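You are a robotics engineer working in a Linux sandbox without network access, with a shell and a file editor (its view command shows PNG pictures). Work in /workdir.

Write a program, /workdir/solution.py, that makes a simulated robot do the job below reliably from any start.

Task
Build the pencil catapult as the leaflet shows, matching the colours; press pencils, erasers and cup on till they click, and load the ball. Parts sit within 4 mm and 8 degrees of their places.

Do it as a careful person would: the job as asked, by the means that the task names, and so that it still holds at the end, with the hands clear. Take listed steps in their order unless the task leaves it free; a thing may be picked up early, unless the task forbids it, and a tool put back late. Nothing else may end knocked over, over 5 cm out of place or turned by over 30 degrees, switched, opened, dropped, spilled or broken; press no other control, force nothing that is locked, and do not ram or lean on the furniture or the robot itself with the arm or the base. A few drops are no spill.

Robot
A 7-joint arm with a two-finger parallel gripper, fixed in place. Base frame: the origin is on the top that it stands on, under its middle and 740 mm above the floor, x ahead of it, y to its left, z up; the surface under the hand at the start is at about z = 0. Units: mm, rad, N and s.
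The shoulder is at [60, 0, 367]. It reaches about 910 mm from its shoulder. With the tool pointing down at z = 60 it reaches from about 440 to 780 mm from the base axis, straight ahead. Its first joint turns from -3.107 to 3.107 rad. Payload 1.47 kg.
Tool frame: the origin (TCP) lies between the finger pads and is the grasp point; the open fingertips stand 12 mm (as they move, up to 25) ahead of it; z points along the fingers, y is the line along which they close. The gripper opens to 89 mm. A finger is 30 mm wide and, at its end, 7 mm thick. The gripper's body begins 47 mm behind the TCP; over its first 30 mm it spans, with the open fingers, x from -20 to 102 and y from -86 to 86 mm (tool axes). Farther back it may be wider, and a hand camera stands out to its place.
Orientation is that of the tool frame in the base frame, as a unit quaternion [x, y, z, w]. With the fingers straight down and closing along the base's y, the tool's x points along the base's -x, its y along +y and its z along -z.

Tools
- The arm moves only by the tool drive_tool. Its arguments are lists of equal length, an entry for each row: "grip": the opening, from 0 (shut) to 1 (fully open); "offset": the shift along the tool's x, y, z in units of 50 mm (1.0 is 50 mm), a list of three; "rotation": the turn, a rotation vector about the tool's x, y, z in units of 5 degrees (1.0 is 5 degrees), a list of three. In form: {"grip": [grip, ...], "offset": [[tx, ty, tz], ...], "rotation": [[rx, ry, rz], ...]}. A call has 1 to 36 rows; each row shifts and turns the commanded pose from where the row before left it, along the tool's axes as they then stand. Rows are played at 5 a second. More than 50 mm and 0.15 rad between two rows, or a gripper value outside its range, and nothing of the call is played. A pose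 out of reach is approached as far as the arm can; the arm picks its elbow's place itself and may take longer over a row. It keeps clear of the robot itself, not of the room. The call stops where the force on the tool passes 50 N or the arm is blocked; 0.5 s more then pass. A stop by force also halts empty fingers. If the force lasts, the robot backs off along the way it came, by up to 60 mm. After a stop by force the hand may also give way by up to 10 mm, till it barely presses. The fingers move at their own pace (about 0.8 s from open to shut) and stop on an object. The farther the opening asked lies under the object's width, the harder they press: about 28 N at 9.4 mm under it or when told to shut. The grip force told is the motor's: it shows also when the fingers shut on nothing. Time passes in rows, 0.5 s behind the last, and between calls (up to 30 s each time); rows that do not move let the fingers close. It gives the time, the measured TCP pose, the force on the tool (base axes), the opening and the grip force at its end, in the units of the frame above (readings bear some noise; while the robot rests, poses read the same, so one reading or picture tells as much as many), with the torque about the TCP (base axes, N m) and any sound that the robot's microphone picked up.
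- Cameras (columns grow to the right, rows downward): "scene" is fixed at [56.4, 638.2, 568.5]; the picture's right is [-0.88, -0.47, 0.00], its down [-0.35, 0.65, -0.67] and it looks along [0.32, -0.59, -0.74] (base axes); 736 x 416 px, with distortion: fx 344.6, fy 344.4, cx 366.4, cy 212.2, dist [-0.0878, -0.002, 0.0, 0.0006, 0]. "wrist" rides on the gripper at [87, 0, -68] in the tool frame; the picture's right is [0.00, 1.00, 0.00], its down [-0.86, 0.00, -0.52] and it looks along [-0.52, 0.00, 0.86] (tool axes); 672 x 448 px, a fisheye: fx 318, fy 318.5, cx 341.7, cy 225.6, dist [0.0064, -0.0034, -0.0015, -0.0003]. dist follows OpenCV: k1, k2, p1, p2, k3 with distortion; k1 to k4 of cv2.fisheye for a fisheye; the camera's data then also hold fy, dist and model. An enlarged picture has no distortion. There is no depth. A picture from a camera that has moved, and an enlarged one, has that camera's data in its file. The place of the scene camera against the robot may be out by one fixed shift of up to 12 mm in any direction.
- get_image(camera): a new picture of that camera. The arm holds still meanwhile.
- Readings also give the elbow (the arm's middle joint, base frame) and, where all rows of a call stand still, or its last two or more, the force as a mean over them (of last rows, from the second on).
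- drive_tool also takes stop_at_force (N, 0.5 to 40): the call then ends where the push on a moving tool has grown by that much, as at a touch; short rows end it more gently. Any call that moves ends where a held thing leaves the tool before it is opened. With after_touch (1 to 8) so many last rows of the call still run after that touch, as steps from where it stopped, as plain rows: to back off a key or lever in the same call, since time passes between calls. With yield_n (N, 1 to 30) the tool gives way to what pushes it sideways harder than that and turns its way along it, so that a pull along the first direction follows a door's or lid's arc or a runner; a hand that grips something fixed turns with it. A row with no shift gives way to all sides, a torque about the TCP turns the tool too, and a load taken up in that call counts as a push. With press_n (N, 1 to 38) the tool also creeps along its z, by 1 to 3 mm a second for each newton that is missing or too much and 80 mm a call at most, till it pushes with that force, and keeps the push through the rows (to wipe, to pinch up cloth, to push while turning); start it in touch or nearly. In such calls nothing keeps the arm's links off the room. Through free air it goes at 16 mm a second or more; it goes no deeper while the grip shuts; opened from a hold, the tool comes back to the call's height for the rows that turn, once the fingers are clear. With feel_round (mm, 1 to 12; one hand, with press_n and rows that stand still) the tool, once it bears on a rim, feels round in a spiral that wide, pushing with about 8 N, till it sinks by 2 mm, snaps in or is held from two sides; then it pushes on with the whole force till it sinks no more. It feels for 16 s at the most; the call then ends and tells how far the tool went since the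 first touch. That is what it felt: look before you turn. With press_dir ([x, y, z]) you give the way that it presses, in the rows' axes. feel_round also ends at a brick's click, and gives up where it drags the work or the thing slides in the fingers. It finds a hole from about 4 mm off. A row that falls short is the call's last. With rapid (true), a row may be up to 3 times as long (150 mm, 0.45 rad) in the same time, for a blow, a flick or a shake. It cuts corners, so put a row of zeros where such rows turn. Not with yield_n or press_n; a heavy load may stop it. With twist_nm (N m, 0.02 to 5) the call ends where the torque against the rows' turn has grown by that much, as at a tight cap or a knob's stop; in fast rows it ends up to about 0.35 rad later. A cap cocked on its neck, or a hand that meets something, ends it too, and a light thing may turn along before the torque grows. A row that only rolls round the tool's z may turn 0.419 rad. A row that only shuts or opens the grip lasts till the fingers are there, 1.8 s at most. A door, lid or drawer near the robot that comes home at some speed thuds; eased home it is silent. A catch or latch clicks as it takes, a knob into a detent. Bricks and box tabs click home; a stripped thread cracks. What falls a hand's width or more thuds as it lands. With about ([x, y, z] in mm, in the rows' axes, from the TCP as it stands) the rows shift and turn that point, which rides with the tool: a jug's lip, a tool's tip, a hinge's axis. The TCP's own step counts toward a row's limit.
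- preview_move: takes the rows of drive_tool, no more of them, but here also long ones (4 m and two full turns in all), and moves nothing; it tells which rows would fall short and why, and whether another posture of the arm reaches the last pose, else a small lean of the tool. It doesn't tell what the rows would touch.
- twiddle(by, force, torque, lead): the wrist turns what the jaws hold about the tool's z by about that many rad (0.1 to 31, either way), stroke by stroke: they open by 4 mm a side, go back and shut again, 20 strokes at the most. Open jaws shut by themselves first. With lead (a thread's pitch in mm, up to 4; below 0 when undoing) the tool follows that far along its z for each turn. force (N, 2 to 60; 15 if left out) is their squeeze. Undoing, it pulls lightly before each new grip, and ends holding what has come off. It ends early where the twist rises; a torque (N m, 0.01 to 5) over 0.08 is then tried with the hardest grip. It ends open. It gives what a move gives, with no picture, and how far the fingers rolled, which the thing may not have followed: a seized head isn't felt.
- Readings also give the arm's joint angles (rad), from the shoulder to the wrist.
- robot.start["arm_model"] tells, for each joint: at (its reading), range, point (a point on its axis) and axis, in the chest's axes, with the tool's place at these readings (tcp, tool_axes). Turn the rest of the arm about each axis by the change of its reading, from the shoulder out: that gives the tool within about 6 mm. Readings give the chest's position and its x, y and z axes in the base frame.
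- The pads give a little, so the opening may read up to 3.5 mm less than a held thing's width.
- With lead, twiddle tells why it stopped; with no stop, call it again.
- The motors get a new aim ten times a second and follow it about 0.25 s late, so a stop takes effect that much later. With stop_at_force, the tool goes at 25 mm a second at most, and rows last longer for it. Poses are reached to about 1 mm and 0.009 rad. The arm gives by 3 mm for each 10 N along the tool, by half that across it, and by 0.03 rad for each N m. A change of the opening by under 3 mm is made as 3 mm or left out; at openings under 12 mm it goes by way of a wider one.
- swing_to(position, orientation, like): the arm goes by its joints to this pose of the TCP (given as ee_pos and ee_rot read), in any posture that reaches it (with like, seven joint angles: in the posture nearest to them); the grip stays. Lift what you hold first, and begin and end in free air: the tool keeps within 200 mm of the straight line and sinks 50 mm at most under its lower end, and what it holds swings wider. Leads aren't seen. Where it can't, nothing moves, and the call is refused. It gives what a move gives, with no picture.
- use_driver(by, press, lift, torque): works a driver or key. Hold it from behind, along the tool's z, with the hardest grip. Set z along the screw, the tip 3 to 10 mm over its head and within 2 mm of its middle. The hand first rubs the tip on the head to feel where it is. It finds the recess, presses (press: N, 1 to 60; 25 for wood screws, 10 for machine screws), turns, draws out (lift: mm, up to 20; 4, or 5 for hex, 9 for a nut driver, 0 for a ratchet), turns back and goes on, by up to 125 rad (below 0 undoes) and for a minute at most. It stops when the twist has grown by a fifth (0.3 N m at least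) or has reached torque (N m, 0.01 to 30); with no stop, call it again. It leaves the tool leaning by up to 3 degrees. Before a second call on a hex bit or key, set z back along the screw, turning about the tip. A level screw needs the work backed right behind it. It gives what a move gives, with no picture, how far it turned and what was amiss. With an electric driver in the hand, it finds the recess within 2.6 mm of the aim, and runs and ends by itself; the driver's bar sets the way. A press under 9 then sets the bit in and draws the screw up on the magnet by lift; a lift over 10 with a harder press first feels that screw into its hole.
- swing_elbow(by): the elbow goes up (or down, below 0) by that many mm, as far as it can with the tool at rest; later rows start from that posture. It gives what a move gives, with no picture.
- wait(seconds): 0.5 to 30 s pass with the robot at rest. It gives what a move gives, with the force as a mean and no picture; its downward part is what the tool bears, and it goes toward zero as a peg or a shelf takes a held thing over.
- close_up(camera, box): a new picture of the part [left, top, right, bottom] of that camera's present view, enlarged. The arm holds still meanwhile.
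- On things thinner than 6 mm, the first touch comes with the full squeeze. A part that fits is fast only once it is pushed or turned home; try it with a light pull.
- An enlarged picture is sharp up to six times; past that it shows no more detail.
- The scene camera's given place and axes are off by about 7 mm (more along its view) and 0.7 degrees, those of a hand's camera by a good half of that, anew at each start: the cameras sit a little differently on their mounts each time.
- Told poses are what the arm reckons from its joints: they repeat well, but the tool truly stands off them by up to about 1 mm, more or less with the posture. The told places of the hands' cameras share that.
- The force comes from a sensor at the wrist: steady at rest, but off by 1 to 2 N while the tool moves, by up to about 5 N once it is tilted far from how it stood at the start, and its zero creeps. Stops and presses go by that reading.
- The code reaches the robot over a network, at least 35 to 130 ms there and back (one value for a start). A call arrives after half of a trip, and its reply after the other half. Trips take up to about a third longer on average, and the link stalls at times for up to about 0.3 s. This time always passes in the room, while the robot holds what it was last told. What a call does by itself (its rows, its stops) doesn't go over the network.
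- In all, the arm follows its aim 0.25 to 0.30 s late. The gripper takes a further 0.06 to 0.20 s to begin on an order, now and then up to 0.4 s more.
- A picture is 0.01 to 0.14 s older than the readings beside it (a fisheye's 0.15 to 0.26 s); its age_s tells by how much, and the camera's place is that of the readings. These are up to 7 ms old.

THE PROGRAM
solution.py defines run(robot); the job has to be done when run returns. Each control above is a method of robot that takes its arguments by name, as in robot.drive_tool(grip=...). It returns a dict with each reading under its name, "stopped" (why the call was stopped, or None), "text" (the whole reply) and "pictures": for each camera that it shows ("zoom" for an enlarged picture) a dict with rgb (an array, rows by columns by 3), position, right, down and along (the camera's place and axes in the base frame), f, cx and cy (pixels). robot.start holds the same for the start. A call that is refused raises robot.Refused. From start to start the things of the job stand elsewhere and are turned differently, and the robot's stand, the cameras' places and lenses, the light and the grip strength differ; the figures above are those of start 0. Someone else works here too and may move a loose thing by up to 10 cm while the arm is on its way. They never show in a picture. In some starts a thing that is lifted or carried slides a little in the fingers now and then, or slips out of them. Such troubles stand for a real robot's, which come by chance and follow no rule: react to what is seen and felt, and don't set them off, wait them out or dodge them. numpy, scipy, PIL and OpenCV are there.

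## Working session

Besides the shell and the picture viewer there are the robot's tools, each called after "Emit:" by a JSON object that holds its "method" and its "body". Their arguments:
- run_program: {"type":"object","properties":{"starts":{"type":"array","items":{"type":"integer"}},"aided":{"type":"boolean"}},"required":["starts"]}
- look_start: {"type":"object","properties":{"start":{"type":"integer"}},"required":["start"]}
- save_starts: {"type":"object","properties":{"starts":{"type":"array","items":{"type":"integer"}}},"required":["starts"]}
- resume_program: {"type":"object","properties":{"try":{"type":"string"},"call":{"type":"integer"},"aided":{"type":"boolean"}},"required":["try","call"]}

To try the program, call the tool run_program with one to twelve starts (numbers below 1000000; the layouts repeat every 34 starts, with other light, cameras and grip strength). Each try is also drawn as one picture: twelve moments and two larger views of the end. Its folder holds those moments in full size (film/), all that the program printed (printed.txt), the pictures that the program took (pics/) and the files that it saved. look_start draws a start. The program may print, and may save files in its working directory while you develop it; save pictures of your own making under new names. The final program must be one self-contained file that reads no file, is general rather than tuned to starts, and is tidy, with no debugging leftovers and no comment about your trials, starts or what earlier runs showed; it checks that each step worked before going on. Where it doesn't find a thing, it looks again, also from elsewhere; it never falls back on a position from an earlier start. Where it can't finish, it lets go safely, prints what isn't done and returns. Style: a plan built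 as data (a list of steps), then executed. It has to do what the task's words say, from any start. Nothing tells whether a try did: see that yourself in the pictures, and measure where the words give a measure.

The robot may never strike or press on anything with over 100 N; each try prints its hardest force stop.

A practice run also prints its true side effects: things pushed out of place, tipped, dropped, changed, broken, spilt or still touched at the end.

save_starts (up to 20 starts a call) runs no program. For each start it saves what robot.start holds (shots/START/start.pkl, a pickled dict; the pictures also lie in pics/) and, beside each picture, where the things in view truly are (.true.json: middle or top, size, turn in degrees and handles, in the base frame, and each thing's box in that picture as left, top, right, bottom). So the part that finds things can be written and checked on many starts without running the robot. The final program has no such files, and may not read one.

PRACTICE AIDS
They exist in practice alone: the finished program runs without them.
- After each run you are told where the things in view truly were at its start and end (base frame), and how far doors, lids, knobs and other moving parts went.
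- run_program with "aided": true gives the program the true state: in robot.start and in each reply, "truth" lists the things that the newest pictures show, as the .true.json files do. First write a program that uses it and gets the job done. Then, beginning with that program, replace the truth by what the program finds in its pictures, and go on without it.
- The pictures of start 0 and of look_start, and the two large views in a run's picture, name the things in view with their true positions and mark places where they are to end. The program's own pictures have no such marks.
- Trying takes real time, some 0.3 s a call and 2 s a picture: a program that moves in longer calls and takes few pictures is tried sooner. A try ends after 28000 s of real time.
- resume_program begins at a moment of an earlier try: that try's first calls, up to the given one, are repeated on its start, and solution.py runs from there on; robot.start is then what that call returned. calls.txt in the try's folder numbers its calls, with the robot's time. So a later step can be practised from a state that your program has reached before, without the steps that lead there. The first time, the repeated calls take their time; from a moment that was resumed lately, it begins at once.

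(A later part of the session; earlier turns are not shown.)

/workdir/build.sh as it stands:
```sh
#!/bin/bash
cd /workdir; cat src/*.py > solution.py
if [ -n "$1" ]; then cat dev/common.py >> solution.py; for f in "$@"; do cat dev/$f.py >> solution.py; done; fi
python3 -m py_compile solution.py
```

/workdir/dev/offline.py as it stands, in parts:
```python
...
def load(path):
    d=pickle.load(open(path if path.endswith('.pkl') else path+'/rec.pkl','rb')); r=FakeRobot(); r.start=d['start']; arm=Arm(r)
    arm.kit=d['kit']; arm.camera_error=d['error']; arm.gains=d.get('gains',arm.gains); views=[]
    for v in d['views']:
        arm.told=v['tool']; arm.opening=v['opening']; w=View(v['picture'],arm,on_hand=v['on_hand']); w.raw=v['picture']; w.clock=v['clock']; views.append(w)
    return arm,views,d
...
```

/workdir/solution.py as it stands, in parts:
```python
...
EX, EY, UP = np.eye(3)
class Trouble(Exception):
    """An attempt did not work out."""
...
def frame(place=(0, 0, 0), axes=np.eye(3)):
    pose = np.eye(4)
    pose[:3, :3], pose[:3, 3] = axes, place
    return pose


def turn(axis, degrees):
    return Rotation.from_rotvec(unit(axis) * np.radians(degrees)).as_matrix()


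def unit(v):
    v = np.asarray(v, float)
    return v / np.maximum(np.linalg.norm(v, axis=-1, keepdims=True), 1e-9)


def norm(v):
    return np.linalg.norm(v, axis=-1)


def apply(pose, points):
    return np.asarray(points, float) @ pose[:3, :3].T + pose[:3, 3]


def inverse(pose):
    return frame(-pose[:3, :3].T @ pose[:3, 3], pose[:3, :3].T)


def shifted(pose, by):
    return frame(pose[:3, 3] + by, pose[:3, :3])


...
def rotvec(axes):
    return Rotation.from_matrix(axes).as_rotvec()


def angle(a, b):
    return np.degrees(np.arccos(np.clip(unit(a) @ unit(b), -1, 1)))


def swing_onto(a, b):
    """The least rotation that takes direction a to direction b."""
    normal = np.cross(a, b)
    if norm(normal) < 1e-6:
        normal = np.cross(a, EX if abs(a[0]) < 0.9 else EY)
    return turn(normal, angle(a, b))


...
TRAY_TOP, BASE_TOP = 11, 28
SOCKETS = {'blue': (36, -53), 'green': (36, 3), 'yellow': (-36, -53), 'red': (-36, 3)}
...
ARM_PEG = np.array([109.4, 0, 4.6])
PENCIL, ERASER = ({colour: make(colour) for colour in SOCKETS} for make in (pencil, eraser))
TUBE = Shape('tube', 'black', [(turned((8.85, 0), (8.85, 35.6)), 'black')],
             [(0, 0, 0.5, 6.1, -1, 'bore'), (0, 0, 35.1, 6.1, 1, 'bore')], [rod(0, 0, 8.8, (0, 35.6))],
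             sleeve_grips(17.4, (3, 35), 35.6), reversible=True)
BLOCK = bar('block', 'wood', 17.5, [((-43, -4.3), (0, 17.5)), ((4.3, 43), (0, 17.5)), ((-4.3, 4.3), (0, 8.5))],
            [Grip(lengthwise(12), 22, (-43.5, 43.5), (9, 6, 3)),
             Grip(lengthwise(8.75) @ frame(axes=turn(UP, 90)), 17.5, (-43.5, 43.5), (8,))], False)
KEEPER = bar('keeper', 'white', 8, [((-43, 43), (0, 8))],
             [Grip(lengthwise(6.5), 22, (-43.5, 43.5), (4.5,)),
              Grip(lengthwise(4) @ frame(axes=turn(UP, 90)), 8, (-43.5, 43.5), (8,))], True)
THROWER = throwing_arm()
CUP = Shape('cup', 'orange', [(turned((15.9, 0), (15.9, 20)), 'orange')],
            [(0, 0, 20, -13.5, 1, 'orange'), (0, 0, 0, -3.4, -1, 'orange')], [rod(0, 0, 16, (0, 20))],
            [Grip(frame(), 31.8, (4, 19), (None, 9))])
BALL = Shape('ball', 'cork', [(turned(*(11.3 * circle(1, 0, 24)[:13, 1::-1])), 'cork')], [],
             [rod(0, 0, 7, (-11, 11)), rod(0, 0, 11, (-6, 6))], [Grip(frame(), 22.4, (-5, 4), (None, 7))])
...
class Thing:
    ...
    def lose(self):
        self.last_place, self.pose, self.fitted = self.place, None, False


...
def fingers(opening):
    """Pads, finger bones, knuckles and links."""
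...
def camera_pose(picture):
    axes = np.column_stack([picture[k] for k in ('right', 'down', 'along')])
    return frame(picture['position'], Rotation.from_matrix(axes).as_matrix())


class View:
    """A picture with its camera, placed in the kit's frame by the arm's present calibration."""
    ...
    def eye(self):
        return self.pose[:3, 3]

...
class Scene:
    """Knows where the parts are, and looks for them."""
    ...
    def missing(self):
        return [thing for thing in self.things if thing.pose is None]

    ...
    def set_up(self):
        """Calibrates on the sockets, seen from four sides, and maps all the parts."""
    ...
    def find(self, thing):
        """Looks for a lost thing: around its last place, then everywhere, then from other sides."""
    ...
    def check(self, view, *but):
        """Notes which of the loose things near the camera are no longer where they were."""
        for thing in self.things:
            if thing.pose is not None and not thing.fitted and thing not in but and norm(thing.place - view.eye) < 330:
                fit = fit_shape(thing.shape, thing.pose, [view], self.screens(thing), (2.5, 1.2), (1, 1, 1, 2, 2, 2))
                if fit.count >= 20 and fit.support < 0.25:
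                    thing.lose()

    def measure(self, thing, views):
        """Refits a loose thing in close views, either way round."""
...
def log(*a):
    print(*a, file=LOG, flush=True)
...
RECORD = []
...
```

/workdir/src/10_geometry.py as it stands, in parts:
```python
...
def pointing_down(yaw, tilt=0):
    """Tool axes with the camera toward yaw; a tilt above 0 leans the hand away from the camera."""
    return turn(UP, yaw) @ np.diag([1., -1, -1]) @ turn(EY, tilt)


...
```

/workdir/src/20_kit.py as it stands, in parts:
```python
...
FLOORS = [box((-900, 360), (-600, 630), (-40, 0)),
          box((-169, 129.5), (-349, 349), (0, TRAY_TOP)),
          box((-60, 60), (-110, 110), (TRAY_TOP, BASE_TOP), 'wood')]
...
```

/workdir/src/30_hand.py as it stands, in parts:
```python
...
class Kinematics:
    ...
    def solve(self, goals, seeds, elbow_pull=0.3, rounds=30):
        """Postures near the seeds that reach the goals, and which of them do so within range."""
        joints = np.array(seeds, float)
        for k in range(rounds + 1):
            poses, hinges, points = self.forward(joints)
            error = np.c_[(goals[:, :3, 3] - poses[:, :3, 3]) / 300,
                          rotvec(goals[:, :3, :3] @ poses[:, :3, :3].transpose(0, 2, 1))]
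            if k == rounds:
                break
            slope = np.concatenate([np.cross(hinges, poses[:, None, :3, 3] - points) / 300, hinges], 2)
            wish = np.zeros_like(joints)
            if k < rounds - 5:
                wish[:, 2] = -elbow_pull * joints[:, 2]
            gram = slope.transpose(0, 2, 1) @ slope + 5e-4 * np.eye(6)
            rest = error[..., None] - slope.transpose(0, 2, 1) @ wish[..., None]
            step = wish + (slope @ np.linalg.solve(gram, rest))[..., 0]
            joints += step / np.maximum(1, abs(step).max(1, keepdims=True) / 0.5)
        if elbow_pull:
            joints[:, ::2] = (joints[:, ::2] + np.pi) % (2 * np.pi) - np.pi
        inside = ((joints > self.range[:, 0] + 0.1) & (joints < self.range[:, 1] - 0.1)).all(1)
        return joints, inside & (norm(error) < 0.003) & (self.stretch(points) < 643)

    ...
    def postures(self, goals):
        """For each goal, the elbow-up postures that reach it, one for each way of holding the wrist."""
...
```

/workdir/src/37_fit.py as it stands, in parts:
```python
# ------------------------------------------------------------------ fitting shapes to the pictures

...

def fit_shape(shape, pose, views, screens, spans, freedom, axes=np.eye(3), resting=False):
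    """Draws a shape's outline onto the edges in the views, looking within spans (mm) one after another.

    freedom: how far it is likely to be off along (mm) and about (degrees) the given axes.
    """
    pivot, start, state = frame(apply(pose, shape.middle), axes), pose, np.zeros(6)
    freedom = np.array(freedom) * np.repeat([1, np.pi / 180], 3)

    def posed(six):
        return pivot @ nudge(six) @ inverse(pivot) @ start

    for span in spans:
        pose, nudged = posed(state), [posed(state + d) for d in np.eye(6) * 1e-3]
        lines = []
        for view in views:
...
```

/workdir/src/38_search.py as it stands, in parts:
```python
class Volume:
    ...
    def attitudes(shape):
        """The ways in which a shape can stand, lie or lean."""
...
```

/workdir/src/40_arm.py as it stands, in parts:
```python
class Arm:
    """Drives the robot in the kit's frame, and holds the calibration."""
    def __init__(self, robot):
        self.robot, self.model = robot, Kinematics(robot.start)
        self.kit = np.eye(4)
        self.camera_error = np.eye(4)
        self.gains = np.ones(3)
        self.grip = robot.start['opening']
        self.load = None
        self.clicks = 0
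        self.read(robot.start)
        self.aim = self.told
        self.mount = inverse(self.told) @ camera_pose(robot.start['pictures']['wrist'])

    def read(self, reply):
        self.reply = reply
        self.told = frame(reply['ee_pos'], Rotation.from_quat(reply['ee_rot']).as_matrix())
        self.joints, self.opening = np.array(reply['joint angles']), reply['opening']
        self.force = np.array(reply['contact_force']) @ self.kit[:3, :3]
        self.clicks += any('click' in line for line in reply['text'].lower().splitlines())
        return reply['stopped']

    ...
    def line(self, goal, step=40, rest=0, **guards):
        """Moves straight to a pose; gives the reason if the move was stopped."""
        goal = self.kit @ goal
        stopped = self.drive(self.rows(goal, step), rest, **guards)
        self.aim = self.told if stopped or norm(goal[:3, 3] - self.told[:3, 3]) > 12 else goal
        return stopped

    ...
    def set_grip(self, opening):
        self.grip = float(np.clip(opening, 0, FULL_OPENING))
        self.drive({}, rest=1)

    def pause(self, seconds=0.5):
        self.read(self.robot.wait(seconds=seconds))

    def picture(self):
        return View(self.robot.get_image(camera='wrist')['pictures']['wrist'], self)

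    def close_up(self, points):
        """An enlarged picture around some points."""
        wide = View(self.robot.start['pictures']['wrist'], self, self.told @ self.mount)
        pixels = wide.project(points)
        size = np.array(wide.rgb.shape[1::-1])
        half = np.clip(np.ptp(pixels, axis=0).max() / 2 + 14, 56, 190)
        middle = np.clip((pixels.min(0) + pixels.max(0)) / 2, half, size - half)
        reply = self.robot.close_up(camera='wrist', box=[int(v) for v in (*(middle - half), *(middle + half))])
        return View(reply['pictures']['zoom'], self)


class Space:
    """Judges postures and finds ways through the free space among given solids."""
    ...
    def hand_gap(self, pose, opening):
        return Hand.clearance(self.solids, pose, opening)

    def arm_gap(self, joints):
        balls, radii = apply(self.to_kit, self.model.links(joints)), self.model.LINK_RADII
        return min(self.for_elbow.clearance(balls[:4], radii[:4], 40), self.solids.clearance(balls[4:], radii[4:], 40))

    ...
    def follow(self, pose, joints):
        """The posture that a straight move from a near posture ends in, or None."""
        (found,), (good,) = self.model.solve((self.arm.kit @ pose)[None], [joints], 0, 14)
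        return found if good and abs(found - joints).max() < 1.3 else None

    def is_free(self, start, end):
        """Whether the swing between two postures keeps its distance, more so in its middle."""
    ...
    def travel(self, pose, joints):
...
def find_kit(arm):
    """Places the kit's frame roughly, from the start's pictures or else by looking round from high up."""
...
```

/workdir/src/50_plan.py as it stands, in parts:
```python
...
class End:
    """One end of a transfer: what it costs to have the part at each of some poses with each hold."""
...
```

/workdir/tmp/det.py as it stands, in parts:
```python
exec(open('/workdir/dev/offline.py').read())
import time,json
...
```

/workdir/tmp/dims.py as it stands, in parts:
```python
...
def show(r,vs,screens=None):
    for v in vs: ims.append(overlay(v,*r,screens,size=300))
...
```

```bash
cd /workdir && python3 - <<'EOF'
s=open('/workdir/src/37_fit.py').read()
s=s.replace("spans, freedom, axes=np.eye(3), resting=False):","spans, freedom, pivot=None, resting=False):")
s=s.replace("freedom: how far it is likely to be off along (mm) and about (degrees) the given axes.","freedom: how far it is likely to be off along (mm) and about (degrees) the pivot's axes.\n    resting: whether it lies on the ground.")
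s=s.replace("    pivot, start, state = frame(apply(pose, shape.middle), axes), pose, np.zeros(6)\n","    pivot = frame(apply(pose, shape.middle)) if pivot is None else pivot\n    start, state = pose, np.zeros(6)\n")
open('/workdir/src/37_fit.py','w').write(s)
s=open('/workdir/src/40_arm.py').read()
s=s.replace("        self.mount = inverse(self.told) @ camera_pose(robot.start['pictures']['wrist'])\n","        self.lens = robot.start['pictures']['wrist']\n        self.mount = inverse(self.told) @ camera_pose(self.lens)\n")
s=s.replace("View(self.robot.start['pictures']['wrist'], self, self.told @ self.mount)","View(self.lens, self, self.told @ self.mount)")
open('/workdir/src/40_arm.py','w').write(s)
EOF
cat > src/60_build.py <<'EOF'
# ---------------------------------------------------------------------------------------- the plan

@dataclass(eq=False)
class Step:
    """One part of one of the leaflet's steps: where it ends, the height at which it meets the work, how it goes on."""
    number: int
    shape: Shape
    where: str
    goal: np.ndarray
    mouth: float
    join: str
    thing: Thing = None

    def __str__(self):
        return f'step {self.number}: {self.shape.name} {self.where}'


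ALONG = turn(UP, 90)
PENCIL_FOOT, PENCIL_TIP, BLOCK_FOOT, AXLE, KEEPER_FOOT, ERASER_FOOT = 14, 118, 63.6, 75.8, 81.1, 89.1
CUP_SEAT = apply(frame((0, -25, AXLE), ALONG), ARM_PEG)
PAIRS = {'on blue and green': 36, 'on yellow and red': -36}
PLAN = (
    [Step(2, PENCIL[colour], 'in its socket', frame((x, y, PENCIL_FOOT)), BASE_TOP, 'press')
     for colour, (x, y) in SOCKETS.items()]
    + [Step(3, TUBE, f'on the {colour} pencil', frame((x, y, BASE_TOP)), PENCIL_TIP, 'slide')
       for colour, (x, y) in SOCKETS.items()]
    + [Step(4, BLOCK, pair, frame((x, -25, BLOCK_FOOT), ALONG), PENCIL_TIP, 'slide') for pair, x in PAIRS.items()]
    + [Step(5, THROWER, 'in the notches', frame((0, -25, AXLE), ALONG), PENCIL_TIP, 'slide')]
    + [Step(6, KEEPER, pair, frame((x, -25, KEEPER_FOOT), ALONG), PENCIL_TIP, 'slide') for pair, x in PAIRS.items()]
    + [Step(7, ERASER[colour], 'on its pencil', frame((x, y, ERASER_FOOT)), PENCIL_TIP, 'press')
       for colour, (x, y) in SOCKETS.items()]
    + [Step(8, CUP, "on the arm's peg", frame(CUP_SEAT), CUP_SEAT[2] + 7, 'press'),
       Step(9, BALL, 'in the cup', frame(CUP_SEAT + 18.3 * UP), CUP_SEAT[2] + 20, 'lay')])


# ------------------------------------------------------------------------------------ doing the work

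def least_change(shape, old, new):
    """The motion that takes a shape from one pose to another, leaving out any turn that does not show."""
    if not shape.round:
        return new @ inverse(old)
    axes = np.eye(3) if shape is BALL else swing_onto(old[:3, 2], new[:3, 2])
    return frame(apply(new, shape.middle) - axes @ apply(old, shape.middle), axes)


class Builder:
    """Carries out the steps."""

    def __init__(self, arm, scene):
        self.arm, self.scene = arm, scene
        self.thing = self.held = self.width = None

    def open_to(self, opening):
        if abs(self.arm.grip - opening) > 1:
            self.arm.set_grip(opening)

    def look_down_at(self, thing, stop):
        """Two close views of a thing, the second from where the hand starts down to it."""
        arm, space, views = self.arm, self.scene.space(), []
        for side, up in ((60, 35), (-60, 35), (40, 15), (-40, 15), (0, 0)):
            aside = shifted(stop.above, side * unit(stop.above[:3, 1] * [1, 1, 0]) + up * UP)
            joints = space.follow(aside, stop.joints)
            if joints is not None and (not side or space.hand_gap(aside, stop.opening) > 8 and space.arm_gap(joints) > 8
                                       and space.is_free(joints, stop.joints)):
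                break
        space.travel(aside, joints)
        self.open_to(stop.opening)
        arm.pause()
        views.append(arm.close_up(apply(thing.pose, thing.shape.corners)))
        if arm.line(stop.above, rest=2):
            raise Trouble('the hand met something')
        self.scene.check(arm.picture(), thing)
        return views + [arm.close_up(apply(thing.pose, thing.shape.corners))]

    def pick_up(self, thing, goals, clear_height, lean_cost):
        """Takes a thing in a hold that also serves to put it at one of the goals; gives the Stop there."""
        arm, scene, shape = self.arm, self.scene, thing.shape
        for _ in range(4):
            plan = plan_transfer(scene.space(thing), thing, goals, clear_height, lean_cost)
            if plan is None:
                return None
            width, pick, place = plan
            before, known = thing.pose, len(scene.missing())
            scene.measure(thing, self.look_down_at(thing, pick))
            if len(scene.missing()) > known:
                raise Trouble('something has been moved')
            change = least_change(shape, before, thing.pose)
            tool = change @ pick.tool
            if (norm(tool[:3, 3] - pick.tool[:3, 3]) < 5 and norm(rotvec(change[:3, :3])) < 0.12
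                    and scene.space(thing).hand_gap(tool, pick.opening) > 0.2):
                break
        else:
            raise Trouble(f'the {shape.name} cannot be measured')
        above = shifted(tool, pick.above[:3, 3] - pick.tool[:3, 3])
        if arm.line(above) or arm.line(tool, stop_at_force=6):
            arm.line(above)
            raise Trouble(f'the fingers met something beside the {shape.name}')
        off = inverse(arm.pose) @ tool
        arm.set_grip(width - 10)
        if not width - 5 < arm.opening < width + 2.5:
            arm.set_grip(pick.opening)
            arm.line(above)
            raise Trouble(f'the {shape.name} was not gripped')
        self.thing, self.width = thing, width
        self.held = frame(off[:3, 3] * [1, 0, 1]) @ inverse(pick.tool) @ pick.part
        arm.load = apply(self.held, shape.skin)
        thing.lose()
        if arm.line(shifted(tool, unit(above[:3, 3] - tool[:3, 3]) * 22), stop_at_force=20) or arm.line(above):
            raise Trouble(f'the {shape.name} did not come up')
        return place

    def feel_hold(self):
        if self.arm.opening < self.width - 6:
            raise Trouble(f'the {self.thing.shape.name} slipped out of the fingers')

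    def measure_hold(self):
        """Measures how the thing sits in the fingers."""
        arm, shape = self.arm, self.thing.shape
        self.feel_hold()
        pose, screens = arm.pose @ self.held, self.scene.screens()
        view = arm.close_up(apply(pose, shape.corners))
        pivot = arm.pose @ frame((0, 0, 14))
        fit = fit_shape(shape, pose, [view], screens, (2, 1.2, 0.8), (0.6, 0.3, 0.6, 0.5, 1.5, 0.5), pivot)
        loose = fit_shape(shape, pose, [view], screens, (8, 5, 3, 1.5, 0.8), (4, 0.3, 4, 0.5, 10, 0.5), pivot)
        if loose.support > fit.support + 0.08:
            fit = loose
        self.held = inverse(arm.pose) @ fit.pose

    def tool_for(self, part):
        """The tool's pose that brings the held thing to a pose."""
        return least_change(self.thing.shape, self.arm.pose @ self.held, part) @ self.arm.pose

    def hover(self, tool, height):
        """Comes down to a height over a pose; gives the pose to aim at, trimmed by the error that the arm shows."""
        arm = self.arm
        if arm.line(shifted(tool, (height + 8) * UP)) or arm.line(shifted(tool, height * UP), stop_at_force=6):
            raise Trouble('the part met something on its way in')
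        return shifted(tool, (tool[:3, 3] - arm.pose[:3, 3]) * [1, 1, 0])

    def slide(self, step, tool, height):
        arm = self.arm
        aim = self.hover(tool, height)
        arm.line(shifted(aim, -2 * UP), stop_at_force=7)
        if arm.pose[2, 3] - tool[2, 3] > 2:
            raise Trouble(f'the {step.shape.name} jammed')

    def press(self, step, tool, height):
        arm, clicks = self.arm, self.arm.clicks
        aim = self.hover(tool, height)
        for depth in np.arange(height - 2, -12, -2.):
            arm.line(shifted(aim, depth * UP), rest=2)
            if arm.force[2] > 32:
                break
        arm.line(shifted(arm.pose, 0 * UP))

    def lay(self, step, tool, height):
        self.hover(tool, 0)

    def let_go(self, stop):
        arm = self.arm
        self.thing.pose = arm.pose @ self.held
        arm.set_grip(stop.opening)
        self.thing = arm.load = None
        arm.line(shifted(arm.pose, (stop.above[2, 3] - arm.pose[2, 3]) * UP), step=20, rest=1)

    def inspect(self, step):
        shape, thing = step.shape, step.thing
        view = self.arm.close_up(apply(step.goal, shape.corners))
        fit = fit_shape(shape, step.goal, [view], self.scene.screens(thing), (6, 3, 1.5, 0.8), (0.6, 0.6, 6, 1, 1, 1))
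        thing.pose, thing.fitted = fit.pose, True

    def install(self, step):
        scene, arm = self.scene, self.arm
        loose = [thing for thing in scene.things if thing.shape is step.shape and not thing.fitted]
        for thing in loose:
            if thing.pose is None:
                scene.find(thing)
        thing = min(loose, key=lambda thing: norm(thing.place - step.goal[:3, 3]))
        goals = [(shifted(step.goal, drop * UP), drop / 5) for drop in ((7, 10, 14) if step.join == 'lay' else (0,))]
        stop = self.pick_up(thing, goals, step.mouth + 24, 1.5 if step.join == 'press' else 1)
        if stop is None:
            raise Trouble(f'no hold serves for the {step.shape.name}')
        scene.space().travel(stop.above, stop.joints)
        arm.pause()
        self.measure_hold()
        bottom = apply(stop.part, step.shape.corners)[:, 2].min()
        getattr(self, step.join)(step, self.tool_for(stop.part), step.mouth + 3 - bottom)
        self.let_go(stop)
        step.thing = thing
        self.inspect(step)


EOF
cat > dev/main.py <<'EOF'
import sys, base64, zlib
class Counted:
    def __init__(self, robot, n=0): self._r=robot; self.n=n; self.start=robot.start; self.Refused=robot.Refused
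    def __getattr__(self, name):
        f=getattr(self._r,name)
        def g(**k):
            self.n+=1; r=f(**k)
            if 'truth' in r: self.truth=r['truth']
            return r
        return g
FITS=[]
_fit=fit_shape
def fit_shape(shape,pose,views,screens,spans,freedom,pivot=None,resting=False):
    f=_fit(shape,pose,views,screens,spans,freedom,pivot,resting); who=sys._getframe(1).f_code.co_name
    if who=='<listcomp>': who=sys._getframe(2).f_code.co_name
    if who not in ('search','check') or (who=='check' and f.count>=20 and f.support<0.4):
        P=frame(apply(pose,shape.middle)) if pivot is None else pivot; d=inverse(P)@least_change(shape,pose,f.pose)@P
        log(f"  fit#{len(FITS)} {who} {shape.name} v{[v.number for v in views]} sup={f.support:.2f}/{f.worst:.2f} n={f.count} d={d[:3,3]} {np.degrees(rotvec(d[:3,:3]))} at {f.pose[:3,3]}")
        FITS.append(dict(who=who,shape=shape.name,start=pose,pose=f.pose,views=[v.number for v in views],screens=screens and [(s.pose,s.half,s.rounding) for s in screens.solids],spans=spans,freedom=freedom,pivot=pivot,resting=resting))
    return f
_plan=plan_transfer
def plan_transfer(space,thing,goals,*a):
    t=time.time(); p=_plan(space,thing,goals,*a)
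    if p: h=inverse(p[1].tool)@p[1].part; log(f"  plan {thing.shape.name} at {thing.place} axis {thing.pose[:3,2]} w={p[0]} op={p[1].opening} pick z{p[1].tool[:3,2]} x{p[1].tool[:3,0]} place z{p[2].tool[:3,2]} x{p[2].tool[:3,0]} held {h[:3,3]} {time.time()-t:.1f}s")
    else: log(f"  plan {thing.shape.name} at {thing.place} axis {thing.pose[:3,2]} NONE {time.time()-t:.1f}s")
    return p
_tinit=Trouble.__init__
def _ti(self,*a): _tinit(self,*a); log('  TROUBLE',*a)
Trouble.__init__=_ti
def checkpoint(robot,arm,scene,k):
    st=dict(n=robot.n,k=k,arm={a:b for a,b in arm.__dict__.items() if a not in ('robot','model','lens','reply')},lens={**arm.lens,'rgb':arm.lens['rgb']*0},start={a:b for a,b in START.items() if a not in('pictures','truth')},
        things=[(t.pose,t.last_place,t.fitted) for t in scene.things],steps=[s.thing and scene.things.index(s.thing) for s in PLAN])
    open(f'ck{k}.txt','w').write(base64.b64encode(zlib.compress(pickle.dumps(st))).decode()); log(f'== checkpoint {k} call {robot.n} t={arm.reply["clock"]}')
def save(arm,scene):
    for r in RECORD:
        if isinstance(r['picture']['rgb'],np.ndarray) and r['picture']['rgb'].ndim==3: r['picture']={**r['picture'],'rgb':cv2.imencode('.jpg',r['picture']['rgb'],[1,96,cv2.IMWRITE_JPEG_SAMPLING_FACTOR,cv2.IMWRITE_JPEG_SAMPLING_FACTOR_444])[1]}
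    pickle.dump(dict(views=RECORD,kit=arm.kit,error=arm.camera_error,gains=arm.gains,mount=arm.mount,start=START,things=[t.pose for t in scene.things],fits=FITS),open('rec.pkl','wb'))
def boot(robot):
    global START
    if 'RESUME' in globals():
        st=pickle.loads(zlib.decompress(base64.b64decode(RESUME))); now=robot.start; robot=Counted(robot,st['n'])
        START=robot.start={**st['start'],'pictures':{'wrist':st['lens']}}; arm=Arm(robot); arm.__dict__.update(st['arm']); scene=Scene(arm)
        for t,s in zip(scene.things,st['things']): t.pose,t.last_place,t.fitted=s
        for s,i in zip(PLAN,st['steps']): s.thing=None if i is None else scene.things[i]
        return robot,arm,scene,st['k']
    robot=Counted(robot); START=robot.start; arm=Arm(robot); find_kit(arm); scene=Scene(arm); scene.set_up()
    log('kit',arm.kit[:3,3],arm.camera_error[:3,3],arm.gains,'missing',[t.shape.name for t in scene.missing()])
    return robot,arm,scene,0
def run(robot):
    robot,arm,scene,k0=boot(robot); b=Builder(arm,scene); t0=time.time()
    try:
        for k in range(k0,globals().get('UNTIL',len(PLAN))):
            arm.pause(); checkpoint(robot,arm,scene,k); log('##',PLAN[k]); b.install(PLAN[k])
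        arm.pause(); checkpoint(robot,arm,scene,k+1)
    except Exception:
        log(traceback.format_exc()); print(traceback.format_exc()[-300:])
    log('real',time.time()-t0); save(arm,scene)
EOF
cat > mk.sh <<'EOF'
#!/bin/bash
# mk.sh [until] [run ckpt]: dev build, optionally resumed
cd /workdir; ./build.sh main $EXTRA
[ -n "$1" ] && echo "UNTIL=$1" >> solution.py
[ -n "$2" ] && echo "RESUME='$(cat runs/$2/ck$3.txt)'" >> solution.py && grep "checkpoint $3 " runs/$2/log.txt
true
EOF
chmod +x mk.sh
python3 - <<'EOF'
s=open('/workdir/dev/offline.py').read()
s=s.replace("""        arm.told=v['tool'];""","""        if v['picture']['rgb'].ndim<3: v['picture']['rgb']=cv2.imdecode(v['picture']['rgb'],1)
        arm.told=v['tool'];""")
open('/workdir/dev/offline.py','w').write(s)
EOF
cat > dev/plantest.py <<'EOF'
exec(open('/workdir/dev/offline.py').read())
import time
def test(run,only=None):
    arm,views,d=load(run); arm.told=d['views'][-1]['tool']; scene=Scene(arm)
    for t,p in zip(scene.things,d['things']): t.pose=p if p is None or t.shape is not BALL else frame(p[:3,3])
    out=[]
    for step in PLAN:
        loose=[t for t in scene.things if t.shape is step.shape and not t.fitted and t.pose is not None]
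        if not loose: out.append(f'{step.shape.name} MISSING'); continue
        thing=min(loose,key=lambda t: norm(t.place-step.goal[:3,3]))
        if only is None or step.number in only:
            goals=[(shifted(step.goal,drop*UP),drop/5) for drop in ((7,10,14) if step.join=='lay' else (0,))]
            t=time.time(); p=plan_transfer(scene.space(thing),thing,goals,step.mouth+24,1.5 if step.join=='press' else 1)
            if p: out.append(f"{step.shape.name[:1]}{step.shape.name.split()[-1][:3]} {angle(p[1].tool[:3,2],-UP):.0f}/{angle(p[2].tool[:3,2],-UP):.0f} {time.time()-t:.1f}s"); arm.joints=p[2].joints
            else: out.append(f"\n   **{step.shape.name} NONE at {thing.place.round()} base {apply(arm.kit,thing.place).round()} axis {thing.pose[:3,2].round(2)} {time.time()-t:.1f}s\n")
        thing.pose,thing.fitted=step.goal,True
    print(run.split('/')[-1],' | '.join(out),flush=True)
if __name__=='__main__':
    for r in sys.argv[1:]: test(r)
EOF
python3 dev/plantest.py runs/011_start0 runs/011_start1
```

```text
011_start0 bpen 15/15 0.5s | gpen 1/0 0.7s | ypen 0/0 0.6s | rpen 1/0 0.5s | ttub 30/30 2.0s | ttub 31/30 1.1s | 
   **tube NONE at [ -62. -337.   29.] base [273.  58.  30.] axis [-0.04 -0.06  1.  ] 1.1s
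 | ttub 28/30 1.0s | 
   **block NONE at [  11. -181.   20.] base [345. 214.  20.] axis [ 0.01 -0.    1.  ] 0.4s
 | 
   **block NONE at [  11. -181.   20.] base [345. 214.  20.] axis [-0.01 -0.   -1.  ] 0.0s
 | tarm 15/15 0.1s | kkee 0/0 0.4s | kkee 2/0 0.2s | bera 30/60 0.6s | 
   **green eraser NONE at [-128.  157.   19.] base [204. 551.  19.] axis [ 0.96 -0.26 -0.  ] 0.5s
 | yera 60/30 0.4s | 
   **red eraser NONE at [-137. -213.   19.] base [197. 181.  19.] axis [-0.87  0.49 -0.  ] 0.7s
 | 
   **cup NONE at [-34. 334.  21.] base [296. 729.  21.] axis [-0.01 -0.   -1.  ] 0.1s
 | bbal 15/15 1.2s
011_start1 bpen 15/15 0.5s | gpen 0/0 0.5s | ypen 0/0 0.4s | rpen 0/0 0.5s | 
   **tube NONE at [  41. -315.   29.] base [323.  80.  29.] axis [-0.  0.  1.] 1.0s
 | ttub 30/30 1.6s | ttub 15/15 1.3s | ttub 30/30 2.1s | 
   **block NONE at [  25. -205.   20.] base [307. 190.  20.] axis [-0.  0.  1.] 0.2s
 | 
   **block NONE at [  25. -205.   20.] base [307. 190.  20.] axis [ 0. -0. -1.] 0.0s
 | tarm 15/15 0.1s | kkee 15/15 0.3s | kkee 0/0 0.1s | bera 15/75 0.6s | gera 62/30 0.5s | yera 15/75 0.4s | 
   **red eraser NONE at [ -73. -275.   19.] base [209. 119.  19.] axis [-0.99  0.14 -0.  ] 0.2s
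 | 
   **cup NONE at [-103.  191.   21.] base [179. 586.  21.] axis [-0.  0. -1.] 0.1s
 | bbal 30/30 1.0s
```

```bash
cd /workdir
cat > tmp/t.py <<'EOF'
exec(open('/workdir/dev/offline.py').read())
arm,views,d=load('/workdir/runs/011_start0'); m=arm.model
print(m.range.T, m.point, m.axis)
sp=Space(arm,FLOORS[:1])
for p in ((273,58,45),(323,80,45),(197,181,25),(209,119,25),(400,100,45)):
    b=np.degrees(np.arctan2(p[1],p[0]-60))
    for name,axes in (('vert',pointing_down(b+90,0)),('vert',pointing_down(b,0)),('in20',pointing_down(b+180,20)),('in40',pointing_down(b+180,40)),('in60',pointing_down(b+180,60)),('side45',pointing_down(b+90,45))):
        g=frame(p,axes); qs=m.postures([g])[0]
        print(p,name,axes[:,2].round(1),[(q.round(1),round(sp.arm_gap(q))) for q in qs[:1]],len(qs),'hand',round(sp.hand_gap(inverse(arm.kit)@g,30)))
EOF
python3 tmp/t.py
```

```text
[[-3.05 -2.02 -3.05 -0.05 -3.05 -1.66 -3.05]
 [ 3.05  2.06  3.05  3.16  3.05  3.11  3.05]] [[  59.8    0.1  366.9]
 [  59.8    0.1  366.9]
 [   8.  -165.9  602.8]
 [  50.4 -145.8  626.2]
 [ 321.    76.4  599.4]
 [ 321.    76.4  599.4]
 [ 375.2  129.7  502.4]] [[ 0.    0.    1.  ]
 [-0.95  0.3   0.  ]
 [-0.18 -0.57  0.8 ]
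 [-0.56  0.73  0.39]
 [ 0.68  0.67 -0.28]
 [-0.7   0.71 -0.  ]
 [ 0.   -0.   -1.  ]]
(273, 58, 45) vert [ 0.  0. -1.] [(array([ 0.6,  0.3,  0. ,  2.9,  1.6, -0. , -2.8]), 40)] 2 hand 15
(273, 58, 45) vert [ 0.  0. -1.] [(array([ 0.6,  0.3,  0. ,  2.9,  1.6, -0. , -1.2]), 40)] 2 hand 15
(273, 58, 45) in20 [-0.3 -0.1 -0.9] [] 0 hand 15
(273, 58, 45) in40 [-0.6 -0.2 -0.8] [] 0 hand 15
(273, 58, 45) in60 [-0.8 -0.2 -0.5] [] 0 hand 15
(273, 58, 45) side45 [-0.2  0.7 -0.7] [(array([-0.5,  0.9, -0. ,  2.3, -2.3, -0.7, -0.1]), 40)] 1 hand 15
(323, 80, 45) vert [ 0.  0. -1.] [(array([ 0.3,  0.3, -0. ,  2.9, -0. , -0. , -1.6]), 40)] 4 hand 15
(323, 80, 45) vert [ 0.  0. -1.] [(array([ 0.3,  0.3, -0. ,  2.9, -0. , -0. , -0. ]), 40)] 4 hand 15
(323, 80, 45) in20 [-0.3 -0.1 -0.9] [] 0 hand 15
(323, 80, 45) in40 [-0.6 -0.2 -0.8] [] 0 hand 15
(323, 80, 45) in60 [-0.8 -0.3 -0.5] [] 0 hand 15
(323, 80, 45) side45 [-0.2  0.7 -0.7] [(array([-0.4,  0.9, -0. ,  2.2, -2.3, -0.8,  0.1]), 40)] 1 hand 15
(197, 181, 25) vert [ 0.  0. -1.] [(array([ 0.9,  0.4,  0. ,  3. , -0. , -0.2, -1.6]), 31)] 4 hand -4
(197, 181, 25) vert [ 0.  0. -1.] [(array([ 0.9,  0.4,  0. ,  3. , -0. , -0.2, -0. ]), 31)] 4 hand -3
(197, 181, 25) in20 [-0.2 -0.3 -0.9] [] 0 hand -4
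(197, 181, 25) in40 [-0.4 -0.5 -0.8] [] 0 hand -4
(197, 181, 25) in60 [-0.5 -0.7 -0.5] [] 0 hand -1
(197, 181, 25) side45 [-0.6  0.4 -0.7] [(array([ 0.1,  1. , -0. ,  2.3, -2.3, -0.7, -0.1]), 40)] 1 hand -4
(209, 119, 25) vert [ 0.  0. -1.] [(array([ 1.1,  0.4, -0.1,  2.8,  2.3,  0. ,  2.8]), 40)] 2 hand -12
(209, 119, 25) vert [ 0.  0. -1.] [(array([ 1.1,  0.4, -0.1,  2.8,  2.3,  0. , -2. ]), 40)] 2 hand 0
(209, 119, 25) in20 [-0.3 -0.2 -0.9] [] 0 hand -4
(209, 119, 25) in40 [-0.5 -0.4 -0.8] [] 0 hand -4
(209, 119, 25) in60 [-0.7 -0.5 -0.5] [] 0 hand -1
(209, 119, 25) side45 [-0.4  0.6 -0.7] [(array([-0.2,  0.9, -0. ,  2.4, -2.3, -0.7, -0.2]), 40)] 1 hand -4
(400, 100, 45) vert [ 0.  0. -1.] [(array([ 0.3,  0.4, -0. ,  2.6, -0. ,  0.1, -1.6]), 40)] 4 hand 15
(400, 100, 45) vert [ 0.  0. -1.] [(array([ 0.3,  0.4, -0. ,  2.6, -0. ,  0.1, -0. ]), 40)] 4 hand 15
(400, 100, 45) in20 [-0.3 -0.1 -0.9] [] 0 hand 15
(400, 100, 45) in40 [-0.6 -0.2 -0.8] [] 0 hand 15
(400, 100, 45) in60 [-0.8 -0.2 -0.5] [] 0 hand 15
(400, 100, 45) side45 [-0.2  0.7 -0.7] [(array([-0.1,  0.6,  0. ,  2.3,  1. ,  0.9, -2.9]), 40)] 4 hand 15
```

```bash
cd /workdir && python3 - <<'EOF'
s=open('/workdir/src/30_hand.py').read()
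old=s[s.index("            wish = np.zeros_like(joints)"):s.index("            gram = slope")]
new='''            wish = np.zeros_like(joints)
            if k < rounds - 5:
                wish[:, 2] = -elbow_pull * joints[:, 2]
                wish[:, 4::2] = 4 * elbow_pull * (np.clip(joints[:, 4::2], -2.5, 2.5) - joints[:, 4::2])
'''
s=s.replace(old,new)
s=s.replace("""        if elbow_pull:
            joints[:, ::2] = (joints[:, ::2] + np.pi) % (2 * np.pi) - np.pi
""","""            if elbow_pull:
                joints[:, ::2] = (joints[:, ::2] + np.pi) % (2 * np.pi) - np.pi
""")
open('/workdir/src/30_hand.py','w').write(s)
EOF
python3 tmp/t.py | grep in
cat > tmp/why.py <<'EOF'
__name__='x'
exec(open('/workdir/dev/plantest.py').read())
import collections
ENDS=[]
_i=End.__init__
def i2(self,*a): _i(self,*a); ENDS.append(self); self.c0=self.costs.copy()
End.__init__=i2
_p=plan_transfer
def plan_transfer(space,thing,*a):
    ENDS.clear(); p=_p(space,thing,*a)
    if p is None:
        print(thing.shape.name,thing.place)
        for n,e in zip(('pick','place'),ENDS):
            H=e.holds; f0=np.isfinite(e.c0.min(1)); f1=np.isfinite(e.costs.min(1))
            print(' ',n,'prefilter',sorted(set(H.attitudes[f0].tolist())),'ik',sorted({int(a) for (a,k),v in e.postures.items() if v}),'tried',dict(collections.Counter((int(H.attitudes[i]),bool(s)) for (i,k),s in e.stops.items())),'left',f1.sum())
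    return p
test(sys.argv[1],eval(sys.argv[2]))
EOF
python3 tmp/why.py runs/011_start0 3,4,7;python3 tmp/why.py runs/011_start1 3,4,7
```

```text
(273, 58, 45) in20 [-0.3 -0.1 -0.9] [(array([ 1.1,  0.4, -0.7,  2.8,  0.6,  0.5,  2.7]), 40)] 4 hand 15
(273, 58, 45) in40 [-0.6 -0.2 -0.8] [(array([ 1.1,  0.6, -0.7,  2.5,  0.5,  1. ,  2.7]), 40)] 4 hand 15
(273, 58, 45) in60 [-0.8 -0.2 -0.5] [(array([ 1. ,  0.9, -0.7,  2.1,  0.5,  1.4,  2.7]), 40)] 4 hand 15
(323, 80, 45) in20 [-0.3 -0.1 -0.9] [(array([ 1.1,  0.5, -0.7,  2.6,  0.6,  0.6,  2.7]), 40)] 4 hand 15
(323, 80, 45) in40 [-0.6 -0.2 -0.8] [(array([ 1. ,  0.7, -0.7,  2.3,  0.5,  1.1,  2.7]), 40)] 4 hand 15
(323, 80, 45) in60 [-0.8 -0.3 -0.5] [(array([ 0.9,  1. , -0.7,  1.9,  0.5,  1.5,  2.7]), 40)] 4 hand 15
(197, 181, 25) in20 [-0.2 -0.3 -0.9] [(array([ 1.6,  0.5, -0.5,  2.7,  0.7,  0.5,  2.7]), 40)] 4 hand -4
(197, 181, 25) in40 [-0.4 -0.5 -0.8] [(array([ 1.7,  0.7, -0.6,  2.4,  0.6,  1. ,  2.7]), 40)] 4 hand -4
(197, 181, 25) in60 [-0.5 -0.7 -0.5] [(array([ 1.6,  1. , -0.6,  2.1,  0.5,  1.4,  2.7]), 40)] 4 hand -1
(209, 119, 25) in20 [-0.3 -0.2 -0.9] [(array([ 1.4,  0.4, -0.5,  2.8,  0.7,  0.4,  2.6]), 40)] 4 hand -4
(209, 119, 25) in40 [-0.5 -0.4 -0.8] [(array([ 1.4,  0.7, -0.6,  2.5,  0.6,  0.9,  2.7]), 40)] 4 hand -4
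(209, 119, 25) in60 [-0.7 -0.5 -0.5] [(array([ 1.4,  1. , -0.6,  2.2,  0.5,  1.3,  2.7]), 40)] 4 hand -1
(400, 100, 45) in20 [-0.3 -0.1 -0.9] [(array([ 1. ,  0.6, -0.6,  2.3,  0.6,  0.8,  2.7]), 40)] 4 hand 15
(400, 100, 45) in40 [-0.6 -0.2 -0.8] [(array([ 0.9,  0.9, -0.7,  1.9,  0.5,  1.3,  2.8]), 40)] 4 hand 15
(400, 100, 45) in60 [-0.8 -0.2 -0.5] [(array([ 0.8,  1.2, -0.6,  1.5,  0.5,  1.7,  2.8]), 40)] 4 hand 15
tube [ -62.35 -336.84   29.41]
  pick prefilter [-180, -165, -150, -135, -120, -105, -90, -75, -60, -45, -30, -15, 0, 15, 30, 45, 60, 75, 90, 105, 135, 150, 165] ik [-180, -165, -150, -135, -120, -105, -90, -60, -45, -30, -15, 0, 15, 30, 45, 60, 75, 90, 135, 150, 165] tried {(15, False): 135, (-165, False): 168, (-30, False): 101, (150, False): 85, (-15, False): 197, (165, False): 182, (-180, False): 118, (30, False): 98, (-150, False): 84, (0, False): 105, (-45, False): 67, (135, False): 60, (45, False): 54, (-135, False): 46} left 201
  place prefilter [-180, -165, -150, -135, -120, -105, -90, -60, -45, -30, -15, 0, 15, 30, 45, 60, 75, 90, 120, 135, 150, 165] ik [-180, -165, -150, -135, -120, -105, -90, -60, -45, -30, -15, 0, 15, 30, 45, 60, 75, 90, 135, 150, 165] tried {} left 225
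block [  11.11 -181.29   19.95]
  pick prefilter [15, 45, 60, 75, 90, 105, 120, 135, 150] ik [45, 60, 75, 90, 105, 120, 135, 150] tried {(90, False): 138, (75, False): 134, (105, False): 134, (60, False): 86, (120, False): 86, (135, False): 84, (45, False): 59, (150, False): 86} left 0
  place prefilter [30, 45, 60, 75, 90, 105, 120, 135, 150, 165, 835, 850, 865, 880, 895, 910, 925, 940, 955, 970, 985, 1015, 1030, 1045, 1060, 1075, 1090, 1105, 1120, 1135, 1150, 1165] ik [45, 60, 75, 90, 105, 120, 135, 150] tried {} left 424
block [  11.1  -181.33   19.88]
  pick prefilter [-165, -105, -90, -75] ik [] tried {} left 85
  place prefilter [30, 45, 60, 75, 90, 105, 120, 135, 150, 165, 835, 850, 865, 880, 895, 910, 925, 940, 955, 970, 985, 1015, 1030, 1045, 1060, 1075, 1090, 1105, 1120, 1135, 1150, 1165] ik [] tried {} left 862
green eraser [-128.01  156.66   19.07]
  pick prefilter [-165, -135, -120, -105, -90, -75, -60, -45, -30, 15, 45, 60, 75, 90, 105, 120, 135, 150, 835, 850, 865, 880, 895, 910, 925, 940, 955, 970, 985, 1015, 1030, 1045, 1060, 1075, 1090, 1105, 1120, 1135, 1150, 1165] ik [-90, -75, -60, -45, -30, 15, 45, 60, 75, 90, 835, 895, 910, 925, 1015, 1075, 1090, 1105] tried {(15, False): 12, (-45, False): 5, (-30, False): 5, (-75, False): 11, (60, False): 7, (-60, False): 7, (75, False): 11, (45, False): 2, (90, False): 12, (-90, False): 2, (1075, True): 8, (90, True): 2, (-90, True): 2, (895, True): 6, (925, True): 8, (1105, True): 6, (1090, True): 5, (910, True): 5, (835, False): 12, (1015, False): 8} left 28
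  place prefilter [-90, -75, -60, -45, -30, -15, 0, 15, 30, 45, 60, 75, 90, 835, 895, 910, 925, 985, 1015, 1075, 1090, 1105, 1165] ik [-90, -75, -60, -45, -30, 15, 45, 60, 75, 90, 835, 895, 910, 925, 1015, 1075, 1090, 1105] tried {(1075, False): 14, (90, False): 26, (-90, False): 6, (895, False): 10, (925, False): 14, (1105, False): 10, (1090, False): 18, (910, False): 18} left 84
red eraser [-137.17 -212.76   19.06]
  pick prefilter [-165, -135, -120, -105, -90, -75, -60, -45, -30, 15, 45, 60, 75, 90, 105, 120, 135, 150, 835, 850, 865, 880, 895, 910, 925, 940, 955, 970, 985, 1015, 1030, 1045, 1060, 1075, 1090, 1105, 1120, 1135, 1150, 1165] ik [-90, -75, -60, -45, -30, 15, 45, 60, 75, 90, 835, 895, 910, 925, 1015, 1075, 1090, 1105] tried {(15, False): 11, (-30, False): 10, (-45, False): 11, (45, False): 11, (-60, False): 11, (60, False): 11, (-75, False): 8, (75, False): 10, (90, False): 14, (1075, False): 8, (-90, False): 6, (925, False): 8, (895, True): 1, (895, False): 5, (1105, False): 5, (925, True): 1, (1090, False): 5, (910, False): 5, (1105, True): 1, (1075, True): 1, (1015, False): 8, (835, False): 12} left 4
  place prefilter [-90, -75, -60, -45, -30, -15, 0, 15, 30, 45, 60, 75, 90, 835, 895, 910, 925, 985, 1015, 1075, 1090, 1105, 1165] ik [-90, -75, -60, -45, -30, 15, 45, 60, 75, 90, 835, 895, 910, 925, 1015, 1075, 1090, 1105] tried {(895, False): 2, (925, False): 2, (1105, False): 5, (1075, False): 6} left 133
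011_start0 ttub 15/15 2.5s | ttub 31/30 0.9s | 
   **tube NONE at [ -62. -337.   29.] base [273.  58.  30.] axis [-0.04 -0.06  1.  ] 1.1s
 | ttub 28/30 1.1s | 
   **block NONE at [  11. -181.   20.] base [345. 214.  20.] axis [ 0.01 -0.    1.  ] 0.4s
 | 
   **block NONE at [  11. -181.   20.] base [345. 214.  20.] axis [-0.01 -0.   -1.  ] 0.0s
 | bera 60/30 0.5s | 
   **green eraser NONE at [-128.  157.   19.] base [204. 551.  19.] axis [ 0.96 -0.26 -0.  ] 0.8s
 | yera 60/30 0.4s | 
   **red eraser NONE at [-137. -213.   19.] base [197. 181.  19.] axis [-0.87  0.49 -0.  ] 0.7s

tube [  40.9  -314.85   28.8 ]
  pick prefilter [-180, -165, -150, -135, -120, -105, -90, -75, -45, -30, -15, 0, 15, 30, 45, 60, 75, 90, 105, 135, 150, 165] ik [-180, -165, -150, -135, -120, -105, -90, -45, -30, -15, 0, 15, 30, 45, 60, 75, 90, 135, 150, 165] tried {(-15, False): 187, (165, False): 161, (-165, False): 217, (15, False): 250, (-30, False): 87, (150, False): 78, (30, False): 91, (0, False): 120, (-180, False): 96, (-150, False): 85, (-45, False): 32, (135, False): 31, (45, False): 33, (-135, False): 32} left 165
  place prefilter [-180, -165, -150, -135, -120, -105, -90, -60, -45, -30, -15, 0, 15, 30, 45, 60, 75, 90, 120, 135, 150, 165] ik [-180, -165, -150, -135, -120, -105, -90, -45, -30, -15, 0, 15, 30, 45, 60, 75, 90, 135, 150, 165] tried {} left 211
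block [  24.95 -204.87   19.72]
  pick prefilter [15, 45, 60, 75, 90, 105, 120, 135, 150, 165] ik [45, 60, 75, 90, 105, 120, 135, 150, 165] tried {(75, False): 136, (90, False): 150, (105, False): 136, (60, False): 86, (120, False): 86, (135, False): 84, (45, False): 41, (150, False): 86, (165, False): 3} left 0
  place prefilter [30, 45, 60, 75, 90, 105, 120, 135, 150, 165, 835, 850, 865, 880, 895, 910, 925, 940, 955, 970, 985, 1015, 1030, 1045, 1060, 1075, 1090, 1105, 1120, 1135, 1150, 1165] ik [45, 60, 75, 90, 105, 120, 135, 150, 165] tried {} left 425
block [  24.93 -204.88   19.72]
  pick prefilter [-165, -105, -90, -75] ik [] tried {} left 85
  place prefilter [30, 45, 60, 75, 90, 105, 120, 135, 150, 165, 835, 850, 865, 880, 895, 910, 925, 940, 955, 970, 985, 1015, 1030, 1045, 1060, 1075, 1090, 1105, 1120, 1135, 1150, 1165] ik [] tried {} left 862
011_start1 
   **tube NONE at [  41. -315.   29.] base [323.  80.  29.] axis [-0.  0.  1.] 1.1s
 | ttub 30/30 1.8s | ttub 15/15 1.4s | ttub 30/30 2.2s | 
   **block NONE at [  25. -205.   20.] base [307. 190.  20.] axis [-0.  0.  1.] 0.4s
 | 
   **block NONE at [  25. -205.   20.] base [307. 190.  20.] axis [ 0. -0. -1.] 0.0s
 | bera 15/75 0.5s | gera 62/30 0.5s | yera 15/75 0.5s | rera 15/75 0.4s
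```

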